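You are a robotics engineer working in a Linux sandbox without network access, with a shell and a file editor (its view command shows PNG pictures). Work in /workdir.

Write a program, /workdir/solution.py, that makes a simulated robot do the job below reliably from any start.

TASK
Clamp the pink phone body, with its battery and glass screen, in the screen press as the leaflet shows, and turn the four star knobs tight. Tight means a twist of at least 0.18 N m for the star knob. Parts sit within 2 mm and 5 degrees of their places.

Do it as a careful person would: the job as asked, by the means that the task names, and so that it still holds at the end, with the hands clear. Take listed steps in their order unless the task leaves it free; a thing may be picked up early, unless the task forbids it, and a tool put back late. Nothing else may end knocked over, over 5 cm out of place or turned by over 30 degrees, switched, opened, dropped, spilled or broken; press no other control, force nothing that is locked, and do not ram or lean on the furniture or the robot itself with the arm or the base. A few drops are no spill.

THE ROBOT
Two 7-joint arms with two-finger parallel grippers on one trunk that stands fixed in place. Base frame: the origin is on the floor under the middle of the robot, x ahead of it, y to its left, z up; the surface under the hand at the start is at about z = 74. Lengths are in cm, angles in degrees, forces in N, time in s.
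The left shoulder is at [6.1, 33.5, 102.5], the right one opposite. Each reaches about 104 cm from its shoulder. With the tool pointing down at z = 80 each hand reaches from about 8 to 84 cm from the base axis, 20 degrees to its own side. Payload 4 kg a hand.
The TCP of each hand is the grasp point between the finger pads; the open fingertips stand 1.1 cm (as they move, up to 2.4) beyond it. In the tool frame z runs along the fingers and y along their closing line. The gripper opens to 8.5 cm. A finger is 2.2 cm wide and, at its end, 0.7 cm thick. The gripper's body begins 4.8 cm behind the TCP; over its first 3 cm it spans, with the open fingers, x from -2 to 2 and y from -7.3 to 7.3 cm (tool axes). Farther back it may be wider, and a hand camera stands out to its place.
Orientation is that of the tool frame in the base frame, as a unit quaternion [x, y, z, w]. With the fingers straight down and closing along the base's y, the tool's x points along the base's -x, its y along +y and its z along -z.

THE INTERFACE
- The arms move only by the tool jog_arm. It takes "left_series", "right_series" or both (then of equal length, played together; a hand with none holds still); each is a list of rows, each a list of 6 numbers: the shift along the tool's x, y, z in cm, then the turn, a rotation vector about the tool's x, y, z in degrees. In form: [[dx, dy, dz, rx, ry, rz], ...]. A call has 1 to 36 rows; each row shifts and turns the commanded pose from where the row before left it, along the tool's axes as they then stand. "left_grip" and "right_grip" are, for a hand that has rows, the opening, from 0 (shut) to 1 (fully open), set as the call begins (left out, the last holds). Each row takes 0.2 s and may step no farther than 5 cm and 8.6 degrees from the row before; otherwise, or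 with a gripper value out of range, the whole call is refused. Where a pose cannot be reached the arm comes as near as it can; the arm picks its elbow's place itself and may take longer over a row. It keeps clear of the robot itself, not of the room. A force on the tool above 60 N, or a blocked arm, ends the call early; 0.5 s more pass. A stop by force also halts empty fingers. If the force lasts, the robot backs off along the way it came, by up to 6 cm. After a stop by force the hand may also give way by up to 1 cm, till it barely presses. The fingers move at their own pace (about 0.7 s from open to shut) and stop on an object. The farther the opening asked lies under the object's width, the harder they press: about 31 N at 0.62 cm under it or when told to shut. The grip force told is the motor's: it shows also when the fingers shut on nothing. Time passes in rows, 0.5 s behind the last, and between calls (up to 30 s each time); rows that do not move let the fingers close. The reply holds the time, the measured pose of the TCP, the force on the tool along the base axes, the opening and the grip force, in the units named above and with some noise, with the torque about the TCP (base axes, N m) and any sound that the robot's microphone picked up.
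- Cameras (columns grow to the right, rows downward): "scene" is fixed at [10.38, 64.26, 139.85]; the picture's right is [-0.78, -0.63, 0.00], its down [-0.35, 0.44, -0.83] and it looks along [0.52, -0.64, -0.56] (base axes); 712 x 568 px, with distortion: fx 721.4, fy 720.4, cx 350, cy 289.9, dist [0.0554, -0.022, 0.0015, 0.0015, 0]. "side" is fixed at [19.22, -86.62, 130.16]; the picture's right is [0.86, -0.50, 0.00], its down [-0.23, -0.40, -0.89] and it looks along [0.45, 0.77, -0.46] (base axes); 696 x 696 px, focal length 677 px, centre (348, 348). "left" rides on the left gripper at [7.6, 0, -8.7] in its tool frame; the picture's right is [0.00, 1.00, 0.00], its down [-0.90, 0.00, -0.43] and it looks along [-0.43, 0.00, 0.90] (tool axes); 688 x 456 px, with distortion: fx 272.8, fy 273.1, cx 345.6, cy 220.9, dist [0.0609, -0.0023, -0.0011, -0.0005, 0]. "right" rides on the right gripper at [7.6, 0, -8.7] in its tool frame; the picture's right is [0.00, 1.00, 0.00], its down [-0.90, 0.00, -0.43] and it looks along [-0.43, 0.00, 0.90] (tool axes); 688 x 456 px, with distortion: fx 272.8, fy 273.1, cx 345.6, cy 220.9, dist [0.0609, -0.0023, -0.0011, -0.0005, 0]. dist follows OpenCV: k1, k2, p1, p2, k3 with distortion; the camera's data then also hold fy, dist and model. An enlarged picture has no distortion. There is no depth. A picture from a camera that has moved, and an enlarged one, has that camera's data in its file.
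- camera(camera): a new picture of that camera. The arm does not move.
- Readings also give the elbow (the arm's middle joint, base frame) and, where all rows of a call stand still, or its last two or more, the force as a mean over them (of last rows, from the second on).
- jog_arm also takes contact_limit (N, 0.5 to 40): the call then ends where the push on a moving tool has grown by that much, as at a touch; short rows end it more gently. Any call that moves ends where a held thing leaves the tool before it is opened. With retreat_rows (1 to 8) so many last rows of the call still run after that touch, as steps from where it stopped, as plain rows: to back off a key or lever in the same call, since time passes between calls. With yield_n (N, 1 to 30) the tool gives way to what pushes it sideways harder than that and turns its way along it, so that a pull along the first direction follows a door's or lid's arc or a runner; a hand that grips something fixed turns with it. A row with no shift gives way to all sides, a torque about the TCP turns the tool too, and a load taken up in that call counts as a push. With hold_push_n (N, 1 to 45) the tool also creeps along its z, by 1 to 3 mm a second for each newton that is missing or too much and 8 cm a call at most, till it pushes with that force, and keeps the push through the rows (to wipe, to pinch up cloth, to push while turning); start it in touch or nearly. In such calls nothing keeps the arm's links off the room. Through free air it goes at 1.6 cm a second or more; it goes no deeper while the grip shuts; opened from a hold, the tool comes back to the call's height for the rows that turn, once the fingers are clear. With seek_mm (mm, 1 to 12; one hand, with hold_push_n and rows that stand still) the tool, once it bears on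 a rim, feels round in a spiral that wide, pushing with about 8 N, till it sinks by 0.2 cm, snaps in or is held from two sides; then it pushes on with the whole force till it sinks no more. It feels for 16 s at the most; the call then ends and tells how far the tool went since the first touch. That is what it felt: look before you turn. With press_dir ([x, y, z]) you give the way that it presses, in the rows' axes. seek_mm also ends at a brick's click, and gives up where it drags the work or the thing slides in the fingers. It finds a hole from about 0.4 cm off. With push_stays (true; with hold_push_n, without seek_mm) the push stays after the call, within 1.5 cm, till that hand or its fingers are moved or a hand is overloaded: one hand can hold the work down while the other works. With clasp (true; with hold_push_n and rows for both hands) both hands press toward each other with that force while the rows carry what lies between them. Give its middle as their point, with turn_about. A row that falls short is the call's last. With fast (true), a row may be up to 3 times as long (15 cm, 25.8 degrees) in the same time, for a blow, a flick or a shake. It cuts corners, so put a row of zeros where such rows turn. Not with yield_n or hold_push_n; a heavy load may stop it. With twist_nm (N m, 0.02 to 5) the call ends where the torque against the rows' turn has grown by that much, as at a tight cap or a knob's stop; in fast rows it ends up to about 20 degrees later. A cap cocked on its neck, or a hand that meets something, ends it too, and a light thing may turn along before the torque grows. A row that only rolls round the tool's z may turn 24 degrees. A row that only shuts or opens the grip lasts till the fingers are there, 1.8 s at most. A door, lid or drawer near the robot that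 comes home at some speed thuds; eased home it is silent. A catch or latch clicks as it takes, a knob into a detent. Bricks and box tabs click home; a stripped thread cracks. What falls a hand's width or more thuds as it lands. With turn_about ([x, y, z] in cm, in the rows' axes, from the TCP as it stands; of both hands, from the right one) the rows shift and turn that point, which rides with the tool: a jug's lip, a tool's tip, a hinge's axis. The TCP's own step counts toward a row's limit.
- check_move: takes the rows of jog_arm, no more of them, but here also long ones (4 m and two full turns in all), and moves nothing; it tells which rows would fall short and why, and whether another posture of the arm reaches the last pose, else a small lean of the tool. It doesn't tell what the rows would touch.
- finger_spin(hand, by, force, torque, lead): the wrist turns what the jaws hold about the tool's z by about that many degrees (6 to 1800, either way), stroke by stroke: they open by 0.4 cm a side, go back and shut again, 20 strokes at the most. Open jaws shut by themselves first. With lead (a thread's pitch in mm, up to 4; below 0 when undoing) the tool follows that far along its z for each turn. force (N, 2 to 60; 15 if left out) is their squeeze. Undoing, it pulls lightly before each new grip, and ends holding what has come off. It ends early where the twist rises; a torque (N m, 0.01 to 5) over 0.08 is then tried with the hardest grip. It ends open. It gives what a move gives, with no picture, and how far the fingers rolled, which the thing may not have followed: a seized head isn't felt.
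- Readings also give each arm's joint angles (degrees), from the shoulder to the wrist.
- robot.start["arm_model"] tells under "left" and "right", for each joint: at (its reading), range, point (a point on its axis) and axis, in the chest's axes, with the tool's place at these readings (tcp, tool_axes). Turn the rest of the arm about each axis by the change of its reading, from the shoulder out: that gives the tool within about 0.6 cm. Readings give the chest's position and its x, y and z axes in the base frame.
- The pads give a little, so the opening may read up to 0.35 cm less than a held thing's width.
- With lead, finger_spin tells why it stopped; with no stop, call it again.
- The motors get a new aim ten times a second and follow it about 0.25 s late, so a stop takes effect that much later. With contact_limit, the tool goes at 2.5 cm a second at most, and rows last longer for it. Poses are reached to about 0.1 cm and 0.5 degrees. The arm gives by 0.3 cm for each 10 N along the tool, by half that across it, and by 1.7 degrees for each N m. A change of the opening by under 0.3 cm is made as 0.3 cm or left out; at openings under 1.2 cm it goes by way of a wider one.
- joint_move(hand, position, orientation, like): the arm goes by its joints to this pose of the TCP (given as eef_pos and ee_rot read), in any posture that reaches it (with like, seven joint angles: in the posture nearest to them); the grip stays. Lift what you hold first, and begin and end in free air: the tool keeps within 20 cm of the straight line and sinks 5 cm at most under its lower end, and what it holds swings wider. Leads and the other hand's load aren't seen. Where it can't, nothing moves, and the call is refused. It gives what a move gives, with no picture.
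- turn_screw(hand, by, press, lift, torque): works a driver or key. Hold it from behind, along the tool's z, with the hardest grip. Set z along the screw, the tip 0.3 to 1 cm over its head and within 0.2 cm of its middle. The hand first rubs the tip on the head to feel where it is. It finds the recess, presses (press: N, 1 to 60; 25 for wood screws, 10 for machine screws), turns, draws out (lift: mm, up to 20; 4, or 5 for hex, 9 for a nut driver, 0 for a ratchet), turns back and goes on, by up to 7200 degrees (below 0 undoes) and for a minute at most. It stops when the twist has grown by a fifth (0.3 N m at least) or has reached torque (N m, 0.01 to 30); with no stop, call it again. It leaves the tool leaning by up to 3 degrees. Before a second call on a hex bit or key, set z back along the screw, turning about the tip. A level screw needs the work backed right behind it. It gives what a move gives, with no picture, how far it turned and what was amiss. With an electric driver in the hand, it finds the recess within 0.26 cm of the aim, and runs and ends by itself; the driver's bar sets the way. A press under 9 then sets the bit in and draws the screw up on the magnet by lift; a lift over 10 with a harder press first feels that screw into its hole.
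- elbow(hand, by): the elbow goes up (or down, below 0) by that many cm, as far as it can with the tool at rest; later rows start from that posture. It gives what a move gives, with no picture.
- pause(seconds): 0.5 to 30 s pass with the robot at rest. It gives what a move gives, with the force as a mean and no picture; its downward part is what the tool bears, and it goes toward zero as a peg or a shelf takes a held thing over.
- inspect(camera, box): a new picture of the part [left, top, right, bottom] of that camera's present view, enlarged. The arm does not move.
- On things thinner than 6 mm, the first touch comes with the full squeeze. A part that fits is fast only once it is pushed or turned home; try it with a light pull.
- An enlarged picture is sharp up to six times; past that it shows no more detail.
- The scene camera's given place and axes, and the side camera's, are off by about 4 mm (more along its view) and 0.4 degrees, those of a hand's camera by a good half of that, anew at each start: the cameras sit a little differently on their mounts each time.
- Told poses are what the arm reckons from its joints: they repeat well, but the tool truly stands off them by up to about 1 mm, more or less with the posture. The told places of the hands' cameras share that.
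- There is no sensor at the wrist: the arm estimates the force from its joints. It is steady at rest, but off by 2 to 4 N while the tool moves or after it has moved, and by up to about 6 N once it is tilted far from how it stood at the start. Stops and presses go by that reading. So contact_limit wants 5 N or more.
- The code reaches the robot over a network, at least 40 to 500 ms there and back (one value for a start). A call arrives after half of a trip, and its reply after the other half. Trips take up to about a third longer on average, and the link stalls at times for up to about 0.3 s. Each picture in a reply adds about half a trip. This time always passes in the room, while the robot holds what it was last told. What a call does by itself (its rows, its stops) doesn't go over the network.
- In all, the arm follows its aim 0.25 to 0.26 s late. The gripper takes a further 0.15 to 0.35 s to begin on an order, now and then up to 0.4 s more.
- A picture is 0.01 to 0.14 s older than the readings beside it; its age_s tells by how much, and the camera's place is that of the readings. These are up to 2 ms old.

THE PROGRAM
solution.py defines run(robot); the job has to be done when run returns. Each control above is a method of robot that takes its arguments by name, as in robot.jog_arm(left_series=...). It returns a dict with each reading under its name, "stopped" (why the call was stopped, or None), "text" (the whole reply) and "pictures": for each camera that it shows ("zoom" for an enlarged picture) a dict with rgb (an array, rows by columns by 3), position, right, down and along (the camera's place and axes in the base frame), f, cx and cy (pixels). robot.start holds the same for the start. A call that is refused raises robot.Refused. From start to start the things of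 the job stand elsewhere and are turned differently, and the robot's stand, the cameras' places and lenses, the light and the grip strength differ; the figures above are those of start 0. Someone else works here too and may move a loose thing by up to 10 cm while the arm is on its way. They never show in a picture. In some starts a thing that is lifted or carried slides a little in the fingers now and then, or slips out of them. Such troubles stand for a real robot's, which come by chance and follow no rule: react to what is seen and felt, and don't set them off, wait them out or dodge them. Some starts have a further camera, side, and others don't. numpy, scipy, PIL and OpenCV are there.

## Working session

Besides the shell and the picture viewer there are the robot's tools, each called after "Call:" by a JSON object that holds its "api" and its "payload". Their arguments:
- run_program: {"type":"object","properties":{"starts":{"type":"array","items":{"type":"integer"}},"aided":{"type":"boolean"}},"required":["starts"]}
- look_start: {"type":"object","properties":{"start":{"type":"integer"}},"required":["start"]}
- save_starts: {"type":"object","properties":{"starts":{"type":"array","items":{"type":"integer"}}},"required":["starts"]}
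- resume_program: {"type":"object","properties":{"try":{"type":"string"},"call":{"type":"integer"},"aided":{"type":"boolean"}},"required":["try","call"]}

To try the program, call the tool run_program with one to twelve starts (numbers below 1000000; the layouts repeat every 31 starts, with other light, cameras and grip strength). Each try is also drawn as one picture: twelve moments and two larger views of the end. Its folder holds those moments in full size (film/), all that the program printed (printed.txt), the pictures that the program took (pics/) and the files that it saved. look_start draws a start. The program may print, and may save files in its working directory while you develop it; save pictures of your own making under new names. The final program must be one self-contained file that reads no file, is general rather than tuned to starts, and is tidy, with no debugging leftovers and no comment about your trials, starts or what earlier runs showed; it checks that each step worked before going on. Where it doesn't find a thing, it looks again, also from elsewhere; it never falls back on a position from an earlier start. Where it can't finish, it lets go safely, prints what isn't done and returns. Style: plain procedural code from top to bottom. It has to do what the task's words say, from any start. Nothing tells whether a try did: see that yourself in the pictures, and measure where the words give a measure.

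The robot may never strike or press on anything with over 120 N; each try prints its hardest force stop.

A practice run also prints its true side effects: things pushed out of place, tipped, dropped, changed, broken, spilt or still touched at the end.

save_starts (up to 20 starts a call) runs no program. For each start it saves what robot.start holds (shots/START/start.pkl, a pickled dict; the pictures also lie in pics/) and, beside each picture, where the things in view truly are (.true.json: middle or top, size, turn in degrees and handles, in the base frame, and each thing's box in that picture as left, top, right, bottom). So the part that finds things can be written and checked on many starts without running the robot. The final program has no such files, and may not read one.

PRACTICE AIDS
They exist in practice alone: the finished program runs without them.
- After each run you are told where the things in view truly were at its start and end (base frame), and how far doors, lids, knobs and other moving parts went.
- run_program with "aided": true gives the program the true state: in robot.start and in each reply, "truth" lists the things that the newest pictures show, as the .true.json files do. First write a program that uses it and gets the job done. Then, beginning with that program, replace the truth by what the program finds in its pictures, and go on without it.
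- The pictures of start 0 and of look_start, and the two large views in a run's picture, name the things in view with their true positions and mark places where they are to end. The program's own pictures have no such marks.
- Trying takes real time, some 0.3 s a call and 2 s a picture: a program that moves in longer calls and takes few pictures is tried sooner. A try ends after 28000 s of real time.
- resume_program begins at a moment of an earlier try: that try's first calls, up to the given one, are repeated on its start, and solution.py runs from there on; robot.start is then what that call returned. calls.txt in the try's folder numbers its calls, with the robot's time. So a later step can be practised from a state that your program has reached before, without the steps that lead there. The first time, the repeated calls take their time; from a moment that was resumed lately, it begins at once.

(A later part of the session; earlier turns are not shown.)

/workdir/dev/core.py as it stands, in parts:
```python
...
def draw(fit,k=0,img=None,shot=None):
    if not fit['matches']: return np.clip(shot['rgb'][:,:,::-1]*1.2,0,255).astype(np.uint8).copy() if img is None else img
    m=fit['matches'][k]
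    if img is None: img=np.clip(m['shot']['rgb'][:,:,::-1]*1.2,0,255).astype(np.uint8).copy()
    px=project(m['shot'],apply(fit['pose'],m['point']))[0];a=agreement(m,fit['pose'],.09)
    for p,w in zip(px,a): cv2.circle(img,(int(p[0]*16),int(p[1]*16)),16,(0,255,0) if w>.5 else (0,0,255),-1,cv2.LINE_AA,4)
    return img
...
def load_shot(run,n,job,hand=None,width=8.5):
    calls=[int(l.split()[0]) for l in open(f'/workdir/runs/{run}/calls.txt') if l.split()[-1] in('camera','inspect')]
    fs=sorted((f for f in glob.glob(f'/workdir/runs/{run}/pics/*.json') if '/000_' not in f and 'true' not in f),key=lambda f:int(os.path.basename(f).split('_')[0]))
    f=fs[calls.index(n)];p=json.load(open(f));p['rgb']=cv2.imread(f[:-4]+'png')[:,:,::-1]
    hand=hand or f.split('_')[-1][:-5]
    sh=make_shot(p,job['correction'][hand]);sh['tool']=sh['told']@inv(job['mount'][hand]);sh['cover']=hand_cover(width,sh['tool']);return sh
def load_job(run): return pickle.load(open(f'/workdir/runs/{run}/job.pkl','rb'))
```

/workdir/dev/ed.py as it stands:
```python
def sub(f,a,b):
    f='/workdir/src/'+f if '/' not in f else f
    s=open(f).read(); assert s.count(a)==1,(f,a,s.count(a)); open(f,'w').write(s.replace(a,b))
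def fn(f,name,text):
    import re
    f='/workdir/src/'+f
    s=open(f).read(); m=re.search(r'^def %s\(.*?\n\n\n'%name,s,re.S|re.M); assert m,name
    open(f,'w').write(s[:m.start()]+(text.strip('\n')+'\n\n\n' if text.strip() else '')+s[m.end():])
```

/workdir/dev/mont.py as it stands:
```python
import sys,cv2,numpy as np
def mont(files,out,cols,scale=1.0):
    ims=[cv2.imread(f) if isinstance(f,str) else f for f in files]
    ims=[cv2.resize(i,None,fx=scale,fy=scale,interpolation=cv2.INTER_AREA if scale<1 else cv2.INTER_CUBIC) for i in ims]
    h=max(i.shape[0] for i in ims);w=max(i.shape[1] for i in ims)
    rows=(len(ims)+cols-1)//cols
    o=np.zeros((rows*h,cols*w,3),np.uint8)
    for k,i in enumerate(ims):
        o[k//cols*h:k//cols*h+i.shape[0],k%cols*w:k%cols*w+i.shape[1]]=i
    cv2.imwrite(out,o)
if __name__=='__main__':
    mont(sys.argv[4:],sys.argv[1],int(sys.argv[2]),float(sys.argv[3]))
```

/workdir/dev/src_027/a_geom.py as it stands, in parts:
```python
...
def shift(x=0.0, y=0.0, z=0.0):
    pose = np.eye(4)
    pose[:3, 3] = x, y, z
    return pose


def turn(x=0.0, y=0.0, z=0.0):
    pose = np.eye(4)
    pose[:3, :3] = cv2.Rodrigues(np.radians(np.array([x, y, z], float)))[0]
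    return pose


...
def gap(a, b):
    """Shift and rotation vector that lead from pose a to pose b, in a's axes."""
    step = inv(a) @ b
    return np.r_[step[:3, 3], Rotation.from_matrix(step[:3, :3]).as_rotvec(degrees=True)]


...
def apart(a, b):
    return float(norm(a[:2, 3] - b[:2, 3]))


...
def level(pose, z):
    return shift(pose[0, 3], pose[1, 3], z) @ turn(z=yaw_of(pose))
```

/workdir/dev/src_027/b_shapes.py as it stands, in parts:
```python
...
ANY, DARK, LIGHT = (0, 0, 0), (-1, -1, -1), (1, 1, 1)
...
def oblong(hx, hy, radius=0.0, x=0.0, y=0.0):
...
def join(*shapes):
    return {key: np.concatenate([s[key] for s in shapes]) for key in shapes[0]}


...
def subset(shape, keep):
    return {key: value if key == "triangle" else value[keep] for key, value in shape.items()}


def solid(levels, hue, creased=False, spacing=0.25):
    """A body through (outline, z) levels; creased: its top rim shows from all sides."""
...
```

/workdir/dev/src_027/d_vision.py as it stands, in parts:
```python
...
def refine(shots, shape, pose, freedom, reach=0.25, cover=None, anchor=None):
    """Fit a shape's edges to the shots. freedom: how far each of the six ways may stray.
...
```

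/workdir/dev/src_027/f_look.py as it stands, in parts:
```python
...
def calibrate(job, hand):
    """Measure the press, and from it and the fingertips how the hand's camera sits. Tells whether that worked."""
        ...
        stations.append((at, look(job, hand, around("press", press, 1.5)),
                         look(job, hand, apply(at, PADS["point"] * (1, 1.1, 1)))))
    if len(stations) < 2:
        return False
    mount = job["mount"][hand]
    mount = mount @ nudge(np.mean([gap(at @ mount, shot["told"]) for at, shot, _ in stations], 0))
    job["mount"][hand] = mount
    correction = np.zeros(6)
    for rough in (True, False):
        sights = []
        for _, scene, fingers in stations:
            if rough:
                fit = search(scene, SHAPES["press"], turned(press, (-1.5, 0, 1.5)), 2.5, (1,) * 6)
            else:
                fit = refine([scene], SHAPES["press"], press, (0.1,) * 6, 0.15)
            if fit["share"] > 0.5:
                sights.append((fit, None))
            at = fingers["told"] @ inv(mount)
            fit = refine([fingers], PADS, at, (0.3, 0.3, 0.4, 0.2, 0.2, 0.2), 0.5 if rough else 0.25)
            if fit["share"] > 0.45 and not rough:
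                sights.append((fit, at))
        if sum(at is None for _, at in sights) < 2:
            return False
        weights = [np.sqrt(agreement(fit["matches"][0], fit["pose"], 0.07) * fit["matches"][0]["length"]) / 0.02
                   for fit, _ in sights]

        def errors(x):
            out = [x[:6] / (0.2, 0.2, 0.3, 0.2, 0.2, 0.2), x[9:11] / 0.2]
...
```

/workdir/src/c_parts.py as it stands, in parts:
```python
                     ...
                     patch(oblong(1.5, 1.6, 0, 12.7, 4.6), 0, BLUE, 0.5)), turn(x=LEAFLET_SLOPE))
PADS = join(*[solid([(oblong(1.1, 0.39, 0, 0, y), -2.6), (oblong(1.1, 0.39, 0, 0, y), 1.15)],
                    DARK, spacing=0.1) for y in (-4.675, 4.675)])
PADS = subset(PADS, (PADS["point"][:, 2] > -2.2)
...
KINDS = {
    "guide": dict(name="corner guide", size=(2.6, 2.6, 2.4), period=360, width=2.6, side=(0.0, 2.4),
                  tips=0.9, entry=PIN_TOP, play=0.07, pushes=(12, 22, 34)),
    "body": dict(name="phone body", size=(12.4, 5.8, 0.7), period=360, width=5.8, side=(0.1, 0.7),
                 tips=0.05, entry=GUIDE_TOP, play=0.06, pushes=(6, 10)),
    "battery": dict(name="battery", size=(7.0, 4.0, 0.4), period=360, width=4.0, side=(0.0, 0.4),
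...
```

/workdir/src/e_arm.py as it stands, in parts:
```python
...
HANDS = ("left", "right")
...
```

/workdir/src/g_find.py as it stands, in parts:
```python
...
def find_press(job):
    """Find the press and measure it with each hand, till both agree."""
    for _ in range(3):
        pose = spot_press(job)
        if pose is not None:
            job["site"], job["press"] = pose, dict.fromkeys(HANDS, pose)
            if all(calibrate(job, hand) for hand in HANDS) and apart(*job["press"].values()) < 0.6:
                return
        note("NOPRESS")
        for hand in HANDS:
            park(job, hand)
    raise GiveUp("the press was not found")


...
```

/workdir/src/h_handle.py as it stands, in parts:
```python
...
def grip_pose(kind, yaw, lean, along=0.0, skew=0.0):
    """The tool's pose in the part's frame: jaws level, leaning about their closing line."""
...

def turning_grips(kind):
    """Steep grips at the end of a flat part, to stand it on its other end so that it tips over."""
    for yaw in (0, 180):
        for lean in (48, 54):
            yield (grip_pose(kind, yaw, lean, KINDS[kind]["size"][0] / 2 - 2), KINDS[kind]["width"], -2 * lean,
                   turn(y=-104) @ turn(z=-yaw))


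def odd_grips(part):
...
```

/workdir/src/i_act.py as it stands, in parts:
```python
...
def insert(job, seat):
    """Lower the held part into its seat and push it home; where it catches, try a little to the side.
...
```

```bash
cd /workdir; sed -n 1,24p runs/028_start44/calls.txt | tr '\n' ';'; cat > dev/c9.py <<'E'
from core import *
import core
def offline(run,hand,showit=False):
    j=load_job(run);calls=[l.split() for l in open(f'runs/{run}/calls.txt')]
    ns=[int(c[0]) for c in calls if c[-1]=='pause'][:6];ns=ns[:3] if hand=='left' else ns[3:]
    j['correction'][hand]=np.eye(4);j['views']=[]
    q=[load_shot(run,n+k,j,hand) for n in ns for k in(1,2,3)]
    core.take_turn=core.travel=core.call=lambda *a,**k:None
    core.view_pose=lambda *a:1
    core.tool=lambda *a:q[0]['tool']
    core.look=lambda *a:q.pop(0)
    fits=[];_r=core.__dict__.setdefault('_refine',core.refine)
    def r2(*a,**k):
        f=_r(*a,**k);fits.append(f);return f
    core.refine=r2
    j['press'][hand]=level(j['press'][hand],74)
    print(run,end='');core.calibrate(j,hand)
    if showit:
        for f in fits[-6:]: print(gap(f['matches'][0]['shot']['tool'],f['pose']) if f['length']<40 else gap(j['press'][hand],f['pose']),f['share'],f['length'])
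        mont([draw(f) for f in fits[-6::2]+fits[-5::2]],'view/a.png',3,.85)
if __name__=='__main__':
    for a in sys.argv[1:]:
        r,h=a.split(':');offline(r,h,len(sys.argv)==2)
E
python dev/c9.py 028_start44:left
```

```text
1 0.2 s camera;2 0.5 s camera;3 0.8 s camera;4 1.2 s camera;5 1.5 s camera;6 8.1 s jog_arm;7 11.0 s jog_arm;8 12.2 s pause;9 12.4 s camera;10 12.8 s inspect;11 13.1 s inspect;12 17.7 s jog_arm;13 18.9 s pause;14 19.1 s camera;15 19.5 s inspect;16 19.8 s inspect;17 23.6 s jog_arm;18 24.8 s pause;19 25.0 s camera;20 25.3 s inspect;21 25.7 s inspect;22 30.7 s jog_arm;23 34.8 s jog_arm;24 36.0 s pause;028_start44   calibrated left [ 0.195 -0.185 -0.211  0.033 -0.166 -0.053] [ 0.044 60.465 73.962 -0.285 -0.008 -0.121] [0.747 0.712 0.831 0.722 0.797 0.711]
[-0.001  0.004  0.039  0.047  0.024 -0.089] 0.7472468360880242 141.4878328358298
[-0.005  0.018 -0.089 -0.068  0.     0.075] 0.7119659569926082 14.054473684210528
[ 0.009 -0.011  0.089 -0.035 -0.028 -0.15 ] 0.8308462682019544 136.42143828543223
[-0.002  0.018 -0.087 -0.06   0.009  0.063] 0.7221519398643417 14.249473684210528
[-0.006 -0.013  0.096  0.009  0.066 -0.167] 0.7973425760975387 140.0815188132887
[ 0.001  0.019 -0.081 -0.052  0.006  0.051] 0.711186129957019 12.680000000000007
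```

View /workdir/view/a.png

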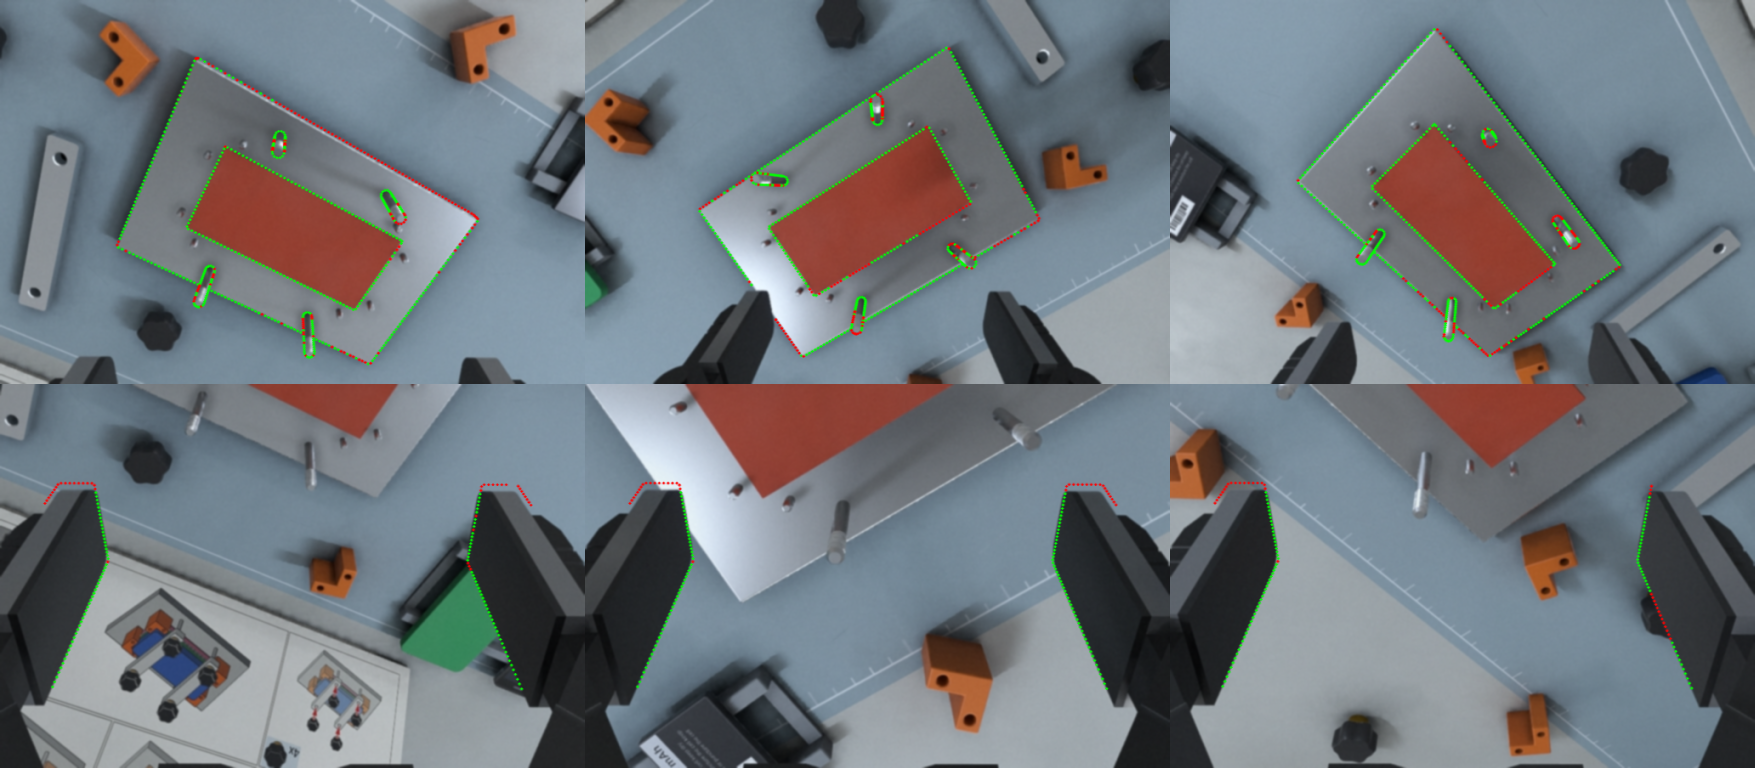

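```bash
cd /workdir; nproc; ls -d runs/02[3-8]*/pics | wc -l; cat > dev/c10.py <<'E'
from core import *
import core
from multiprocessing import Pool
def pads(hx,tipz=1.15):
    P = join(*[solid([(oblong(hx, 0.39, 0, 0, y), -2.6), (oblong(hx, 0.39, 0, 0, y), tipz)],DARK, spacing=0.1) for y in (-4.675, 4.675)])
    return subset(P, (P["point"][:, 2] > -2.2)& ((abs(P["point"][:, 1]) < 4.6) | (P["point"][:, 2] > 0.4)))
def one(a):
    run,hand=a
    j=load_job(run);calls=[l.split() for l in open(f'runs/{run}/calls.txt')]
    ns=[int(c[0]) for c in calls if c[-1]=='pause'][:6];n=ns[1] if hand=='left' else ns[4]
    s=load_shot(run,n+3,j,hand);out=[]
    for hx in(.95,1.0,1.05,1.1):
        f=max((refine([s],pads(hx),s['tool'],(0.3,0.3,0.4,.2,.2,.2),r) for r in(.25,.12)),key=lambda f:f['share']);out+=[f['share']]
        if hx in(1.0,1.1): out+=[gap(s['tool'],f['pose'])[:3].round(2)]
    return run,hand,out
A=[(os.path.basename(os.path.dirname(d)),h) for d in sorted(glob.glob('runs/027*/pics')) for h in HANDS]
for r,h,o in Pool(4).map(one,A): print(r,h,*[round(x,2) if np.isscalar(x) else x for x in o])
E
python dev/c10.py
```

```text
2
31
027_start33 left 0.96 0.96 [-0.06  0.03  0.01] 0.85 0.72 [0.04 0.03 0.01]
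027_start33 right 0.96 0.96 [-0.11  0.01 -0.  ] 0.94 0.72 [-0.01  0.01 -0.  ]
027_start34 left 0.93 0.93 [-0.1  0.   0. ] 0.91 0.7 [0. 0. 0.]
027_start34 right 0.96 0.96 [-0.11  0.   -0.  ] 0.94 0.72 [-0.01  0.   -0.  ]
027_start36 left 0.96 0.96 [-0.11  0.01 -0.01] 0.94 0.73 [-0.01  0.01 -0.01]
027_start36 right 0.96 0.96 [-0.13 -0.01  0.  ] 0.94 0.93 [-0.03 -0.01  0.  ]
027_start37 left 0.95 0.95 [-0.1  -0.   -0.01] 0.93 0.72 [ 0.   -0.   -0.01]
027_start37 right 0.96 0.96 [-0.11  0.01 -0.  ] 0.94 0.73 [-0.01  0.01 -0.  ]
027_start40 left 0.96 0.96 [-0.1   0.01 -0.  ] 0.94 0.72 [-0.    0.01 -0.  ]
027_start40 right 0.96 0.96 [-0.14  0.    0.  ] 0.95 0.94 [-0.04  0.   -0.  ]
027_start43 left 0.96 0.96 [-0.09  0.01 -0.  ] 0.95 0.73 [ 0.01  0.01 -0.  ]
027_start43 right 0.96 0.96 [-0.11 -0.    0.  ] 0.95 0.73 [-0.01 -0.   -0.  ]
027_start44 left 0.96 0.96 [-0.1   0.01 -0.  ] 0.95 0.72 [ 0.    0.01 -0.  ]
027_start44 right 0.87 0.86 [-0.12 -0.    0.01] 0.84 0.83 [-0.02 -0.    0.01]
027_start45 left 0.96 0.95 [-0.1   0.01 -0.01] 0.94 0.72 [-0.    0.01 -0.01]
027_start45 right 0.96 0.96 [-0.11  0.   -0.  ] 0.94 0.72 [-0.01  0.   -0.  ]
027_start47 left 0.92 0.92 [-0.09 -0.    0.  ] 0.9 0.69 [ 0.01 -0.    0.  ]
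027_start47 right 0.96 0.96 [-0.11 -0.    0.  ] 0.95 0.74 [-0.01 -0.   -0.  ]
027_start48 left 0.96 0.96 [-0.09  0.   -0.  ] 0.95 0.73 [ 0.01  0.   -0.  ]
027_start48 right 0.92 0.91 [-0.11  0.    0.02] 0.89 0.69 [-0.01  0.    0.02]
027_start50 left 0.93 0.94 [0.   0.04 0.01] 0.79 0.7 [0.1  0.04 0.02]
027_start50 right 0.86 0.86 [-0.08  0.03  0.02] 0.83 0.65 [0.01 0.03 0.02]
027_start51 left 0.97 0.97 [-0.09  0.01 -0.  ] 0.95 0.73 [ 0.01  0.01 -0.  ]
027_start51 right 0.96 0.96 [-0.12  0.   -0.01] 0.94 0.87 [-0.02  0.   -0.01]
```

```bash
cd /workdir; python - <<'E'
import sys; sys.path.insert(0,'dev')
from ed import *
sub('c_parts.py','''PADS = join(*[solid([(oblong(1.1, 0.39, 0, 0, y), -2.6), (oblong(1.1, 0.39, 0, 0, y), 1.15)],
                    DARK, spacing=0.1) for y in (-4.675, 4.675)])''','''# The open fingers as the hand's camera sees them.
PADS = join(*[solid([(oblong(0.975, 0.39, 0, 0.125, y), z) for z in (-2.6, 1.15)], DARK, spacing=0.1)
              for y in (-4.675, 4.675)])''')
sub('f_look.py','for rough in (True, False):','for rough in (True, False, False):')
sub('f_look.py','''            fit = refine([fingers], PADS, at, (0.3, 0.3, 0.4, 0.2, 0.2, 0.2), 0.5 if rough else 0.25)
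            if fit["share"] > 0.45 and not rough:''','''            fit = max((refine([fingers], PADS, at, (0.3, 0.3, 0.4, 0.2, 0.2, 0.2), reach) for reach in (0.5, 0.25, 0.1)),
                      key=lambda other: other["share"])
            if fit["share"] > (0.85 if rough else 0.7):''')
E
cat > dev/c11.py <<'E'
from c9 import *
import core
from multiprocessing import Pool
def one(a):
    out=[];core.note=lambda *x:out.append(x)
    import io,contextlib
    with contextlib.redirect_stdout(io.StringIO()): offline(*a)
    return a,out
A=[(os.path.basename(os.path.dirname(d)),h) for d in sorted(glob.glob('runs/02[378]*/pics')) for h in HANDS]
for a,o in Pool(2).map(one,A): print(*a,*( [o[0][2][:3].round(2),o[0][3][:3].round(2),o[0][4][1::2].round(2)] if o else ['FAIL']))
E
sed -i "s/j\['press'\]\[hand\]=level(j\['press'\]\[hand\],74)/j['press'][hand]=level(j['press'][hand],74)@nudge(np.random.normal(0,1,6)*(.5,.5,.01,0,0,.5))/" dev/c9.py; time OMP_NUM_THREADS=1 python dev/c11.py
```

```text
023_start1 left [ 0.14 -0.28 -0.16] [ 5.08 65.59 73.93] [0.92 0.95 0.93]
023_start1 right [-0.12 -0.02 -0.15] [ 4.96 65.55 73.94] [0.96 0.96 0.96]
023_start11 left [0.26 0.17 0.17] [-4.92 65.5  73.91] [0.92 0.96 0.94]
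023_start11 right [-0.04 -0.28 -0.18] [-5.04 65.53 73.97] [0.93 0.96 0.93]
023_start15 left [ 0.3  -0.05 -0.32] [-10.    60.49  73.96] [0.86 0.96 0.9 ]
023_start15 right [ 0.14 -0.14  0.25] [-10.05  60.53  73.94] [0.96 0.96 0.91]
023_start18 left [ 0.16 -0.04  0.05] [ 5.08 60.59 74.  ] [0.87 0.92 0.96]
023_start18 right [ 0.09 -0.12  0.23] [ 4.99 60.5  73.95] [0.89 0.94 0.92]
023_start19 left [ 0.06  0.03 -0.25] [ 5.05 60.53 73.94] [0.9  0.93 0.87]
023_start19 right [-0.16 -0.42 -0.24] [ 4.98 60.58 73.9 ] [0.96 0.85 0.73]
023_start2 left [ 0.24 -0.04 -0.19] [-10.01  65.56  73.95] [0.96 0.96 0.88]
023_start2 right [-0.07 -0.06 -0.32] [-10.04  65.58  74.  ] [0.87 0.87 0.85]
023_start20 left [ 0.03 -0.01 -0.14] [-10.    60.57  73.95] [0.89 0.93 0.91]
023_start20 right [ 0.26 -0.05  0.13] [-10.02  60.57  74.01] [0.91 0.96 0.89]
023_start21 left [ 0.17 -0.2   0.37] [-5.04 65.55 73.94] [0.93 0.96 0.96]
023_start21 right [ 0.09  0.08 -0.6 ] [-5.06 65.52 74.  ] [0.96 0.96 0.96]
023_start4 left [ 0.05 -0.34 -0.25] [-4.96 65.52 73.93] [0.89 0.96 0.95]
023_start4 right [ 0.02 -0.24 -0.2 ] [-5.04 65.52 73.92] [0.93 0.96 0.96]
023_start7 left [ 0.36 -0.13 -0.18] [-9.93 60.53 73.92] [0.92 0.94 0.94]
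023_start7 right [ 0.   -0.2  -0.32] [-9.93 60.48 73.92] [0.86 0.9  0.89]
023_start8 left [-0.04 -0.2   0.03] [ 4.94 60.57 73.95] [0.96 0.96 0.94]
023_start8 right [-0.19  0.01 -0.18] [ 5.01 60.54 74.02] [0.95 0.9  0.96]
023_start9 left [ 0.36  0.   -0.27] [-9.99 60.59 73.99] [0.87 0.96 0.92]
023_start9 right [-0.2  -0.   -0.12] [-10.04  60.53  73.97] [0.95 0.94 0.9 ]
027_start33 left [ 0.17 -0.1  -0.32] [-10.    65.5   73.97] [0.91 0.96 0.96]
027_start33 right [ 0.19 -0.18 -0.27] [-10.01  65.53  73.98] [0.96 0.96 0.92]
027_start34 left [ 0.16  0.09 -0.14] [ 0.05 65.46 73.96] [0.9  0.89 0.91]
027_start34 right [ 0.02 -0.06 -0.02] [-0.03 65.57 74.01] [0.93 0.89 0.86]
027_start36 left [ 0.09 -0.3   0.32] [-9.93 60.5  73.97] [0.89 0.96 0.95]
027_start36 right [ 0.01 -0.16 -0.22] [-10.02  60.47  73.99] [0.94 0.96 0.96]
027_start37 left [ 0.06  0.09 -0.03] [-14.99  60.59  73.96] [0.96 0.95 0.89]
027_start37 right [ 0.04  0.   -0.24] [-14.96  60.6   74.  ] [0.95 0.96 0.92]
027_start40 left [ 0.3  -0.07  0.13] [-9.86 60.49 73.93] [0.89 0.96 0.93]
027_start40 right [ 0.2  -0.22 -0.07] [-9.95 60.53 73.94] [0.96 0.96 0.9 ]
027_start43 left [ 0.54 -0.14 -0.52] [-0.04 60.58 73.98] [0.89 0.94 0.92]
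027_start43 right [ 0.04 -0.18 -0.44] [ 0.01 60.54 73.99] [0.88 0.91 0.91]
027_start44 left [ 0.19 -0.27 -0.25] [ 0.06 60.5  73.99] [0.92 0.96 0.84]
027_start44 right [ 0.29 -0.13 -0.6 ] [ 0.   60.51 73.97] [0.92 0.87 0.96]
027_start45 left [0.15 0.   0.28] [-9.95 60.52 73.95] [0.88 0.96 0.96]
027_start45 right [ 0.04 -0.04  0.2 ] [-9.95 60.59 73.99] [0.86 0.93 0.92]
027_start47 left [ 0.25 -0.4  -0.14] [ 5.06 65.57 73.89] [0.87 0.9  0.92]
027_start47 right [ 0.07 -0.17  0.18] [ 4.86 65.47 73.96] [0.96 0.96 0.96]
027_start48 left [ 0.41 -0.33 -0.14] [ 5.07 65.57 73.95] [0.89 0.93 0.89]
027_start48 right [-0.13 -0.17 -0.02] [ 4.97 65.64 74.03] [0.91 0.92 0.81]
027_start50 left [ 0.28 -0.48 -0.2 ] [ 5.08 60.55 73.95] [0.96 0.96 0.95]
027_start50 right [ 0.07 -0.15  0.39] [ 4.99 60.5  73.96] [0.96 0.87 0.94]
027_start51 left [ 0.38 -0.21 -0.2 ] [-10.01  60.56  73.96] [0.89 0.97 0.96]
027_start51 right [-0.04  0.02 -0.07] [-9.98 60.57 73.98] [0.93 0.96 0.89]
028_start33 left [ 0.17 -0.09 -0.3 ] [-9.99 65.48 73.96] [0.9  0.96 0.96]
028_start33 right [ 0.21 -0.14 -0.27] [-10.    65.53  73.95] [0.95 0.95 0.92]
028_start40 left [ 0.32 -0.03  0.13] [-9.86 60.48 73.94] [0.9  0.96 0.93]
028_start40 right [ 0.2  -0.24 -0.06] [-9.95 60.51 73.95] [0.95 0.96 0.91]
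028_start44 left [ 0.19 -0.29 -0.25] [ 0.06 60.48 73.98] [0.93 0.96 0.84]
028_start44 right [ 0.28 -0.12 -0.62] [ 0.01 60.51 73.99] [0.93 0.86 0.93]
028_start50 left [ 0.29 -0.48 -0.21] [ 5.08 60.57 73.95] [0.96 0.95 0.94]
028_start50 right [ 0.08 -0.13  0.38] [ 4.98 60.53 73.97] [0.96 0.89 0.94]
real	0m43.505s
user	1m24.971s
sys	0m0.541s
```

```bash
cd /workdir; cat > dev/c12.py <<'E'
from c9 import *
import core
from multiprocessing import Pool
def pads(cx):
    P = join(*[solid([(oblong(.975, 0.39, 0, cx, y), z) for z in(-2.6,1.15)],DARK, spacing=0.1) for y in (-4.675, 4.675)])
    return subset(P, (P["point"][:, 2] > -2.2)& ((abs(P["point"][:, 1]) < 4.6) | (P["point"][:, 2] > 0.4)))
_ls=core.least_squares
def one(a):
    out=[];core.note=lambda *x:0;core.PADS=pads(a[2])
    def ls(*a,**k):
        r=_ls(*a,**k);out.append(r);return r
    core.least_squares=ls
    import io,contextlib
    with contextlib.redirect_stdout(io.StringIO()): offline(*a[:2])
    return np.r_[out[-1].x[:6],out[-1].x[-6:],out[-1].cost]
for cx in(-.125,0,.125):
    A=[(os.path.basename(os.path.dirname(d)),h,cx) for d in sorted(glob.glob('runs/02[37]*/pics')) for h in HANDS]
    R=np.array(Pool(2).map(one,A));print(cx,R[::2].mean(0),'\n    ',R[1::2].mean(0))
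E
time OMP_NUM_THREADS=1 python dev/c12.py; cat runs/023*/log.txt | grep -A1 gripped | grep held | sed 's/[][]/ /g' | python -c "
import sys,collections,numpy as np
d=collections.defaultdict(list)
for l in sys.stdin:
    w=l.split();d[w[3]].append([float(x) for x in w[4:7]])
for k,v in d.items(): print(k,np.median(v,0),np.median(np.abs(v),0))"
```

```text
-0.125 [  0.214  -0.002  -0.053  -0.003  -0.123   0.049  -0.002   0.004  -0.      0.001   0.001  -0.001 118.287] 
     [  0.027  -0.012  -0.081   0.05   -0.05    0.045  -0.006  -0.002  -0.002   0.001   0.001  -0.    119.668]
0 [  0.213  -0.083  -0.081  -0.1    -0.126   0.044  -0.047   0.003  -0.002   0.002   0.001  -0.001 124.417] 
     [  0.027  -0.09   -0.108  -0.04   -0.044   0.047  -0.054  -0.002  -0.004   0.      0.001  -0.    126.532]
0.125 [  0.211  -0.134  -0.097  -0.155  -0.122   0.051  -0.124   0.002  -0.002   0.001   0.002  -0.001 139.415] 
     [  0.026  -0.121  -0.12   -0.06   -0.043   0.047  -0.146  -0.001  -0.004   0.      0.002  -0.    138.786]
real	1m43.683s
user	3m22.396s
sys	0m1.030s
Traceback (most recent call last):
  File "<string>", line 5, in <module>
    w=l.split();d[w[3]].append([float(x) for x in w[4:7]])
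                                ~~~~~^^^
ValueError: could not convert string to float: 'in'
```

```bash
cd /workdir; python - <<'E'
import sys; sys.path.insert(0,'dev')
from ed import *
sub('c_parts.py','0, 0.125, y)','0, -0.125, y)')
sub('c_parts.py',"# The open fingers as the hand's camera sees them.","# The open fingers as the hand's camera sees them, with their rounded corner left off.")
sub('f_look.py','''            fit = max((refine([fingers], PADS, at, (0.3, 0.3, 0.4, 0.2, 0.2, 0.2), reach) for reach in (0.5, 0.25, 0.1)),
                      key=lambda other: other["share"])
''','''            fit = max((refine([fingers], PADS, at, (0.3, 0.3, 0.4, 0.2, 0.2, 0.2), reach)
                       for reach in (0.5, 0.25, 0.1)), key=lambda other: other["share"])
''')
sub('g_find.py','''            if all(calibrate(job, hand) for hand in HANDS) and apart(*job["press"].values()) < 0.6:
''','''            if (all(calibrate(job, hand) for hand in HANDS)
                    and all(abs(gap(*job["press"].values())[:3]) < (0.5, 0.5, 0.25))):
''')
fn('h_handle.py','turning_grips','''def turning_grips(kind):
    """Steep grips at the end of a flat part, to stand it on its other end so that it tips over."""
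    spec = KINDS[kind]
    for yaw in (0, 180):
        for lean in (48, 54):
            yield (shift(z=-spec["tips"]) @ grip_pose(kind, yaw, lean, spec["size"][0] / 2 - 2), spec["width"],
                   -2 * lean, turn(y=-104) @ turn(z=-yaw))
''')
E
python dev/build.py dev/xd.py
```

```text
(no output)
```

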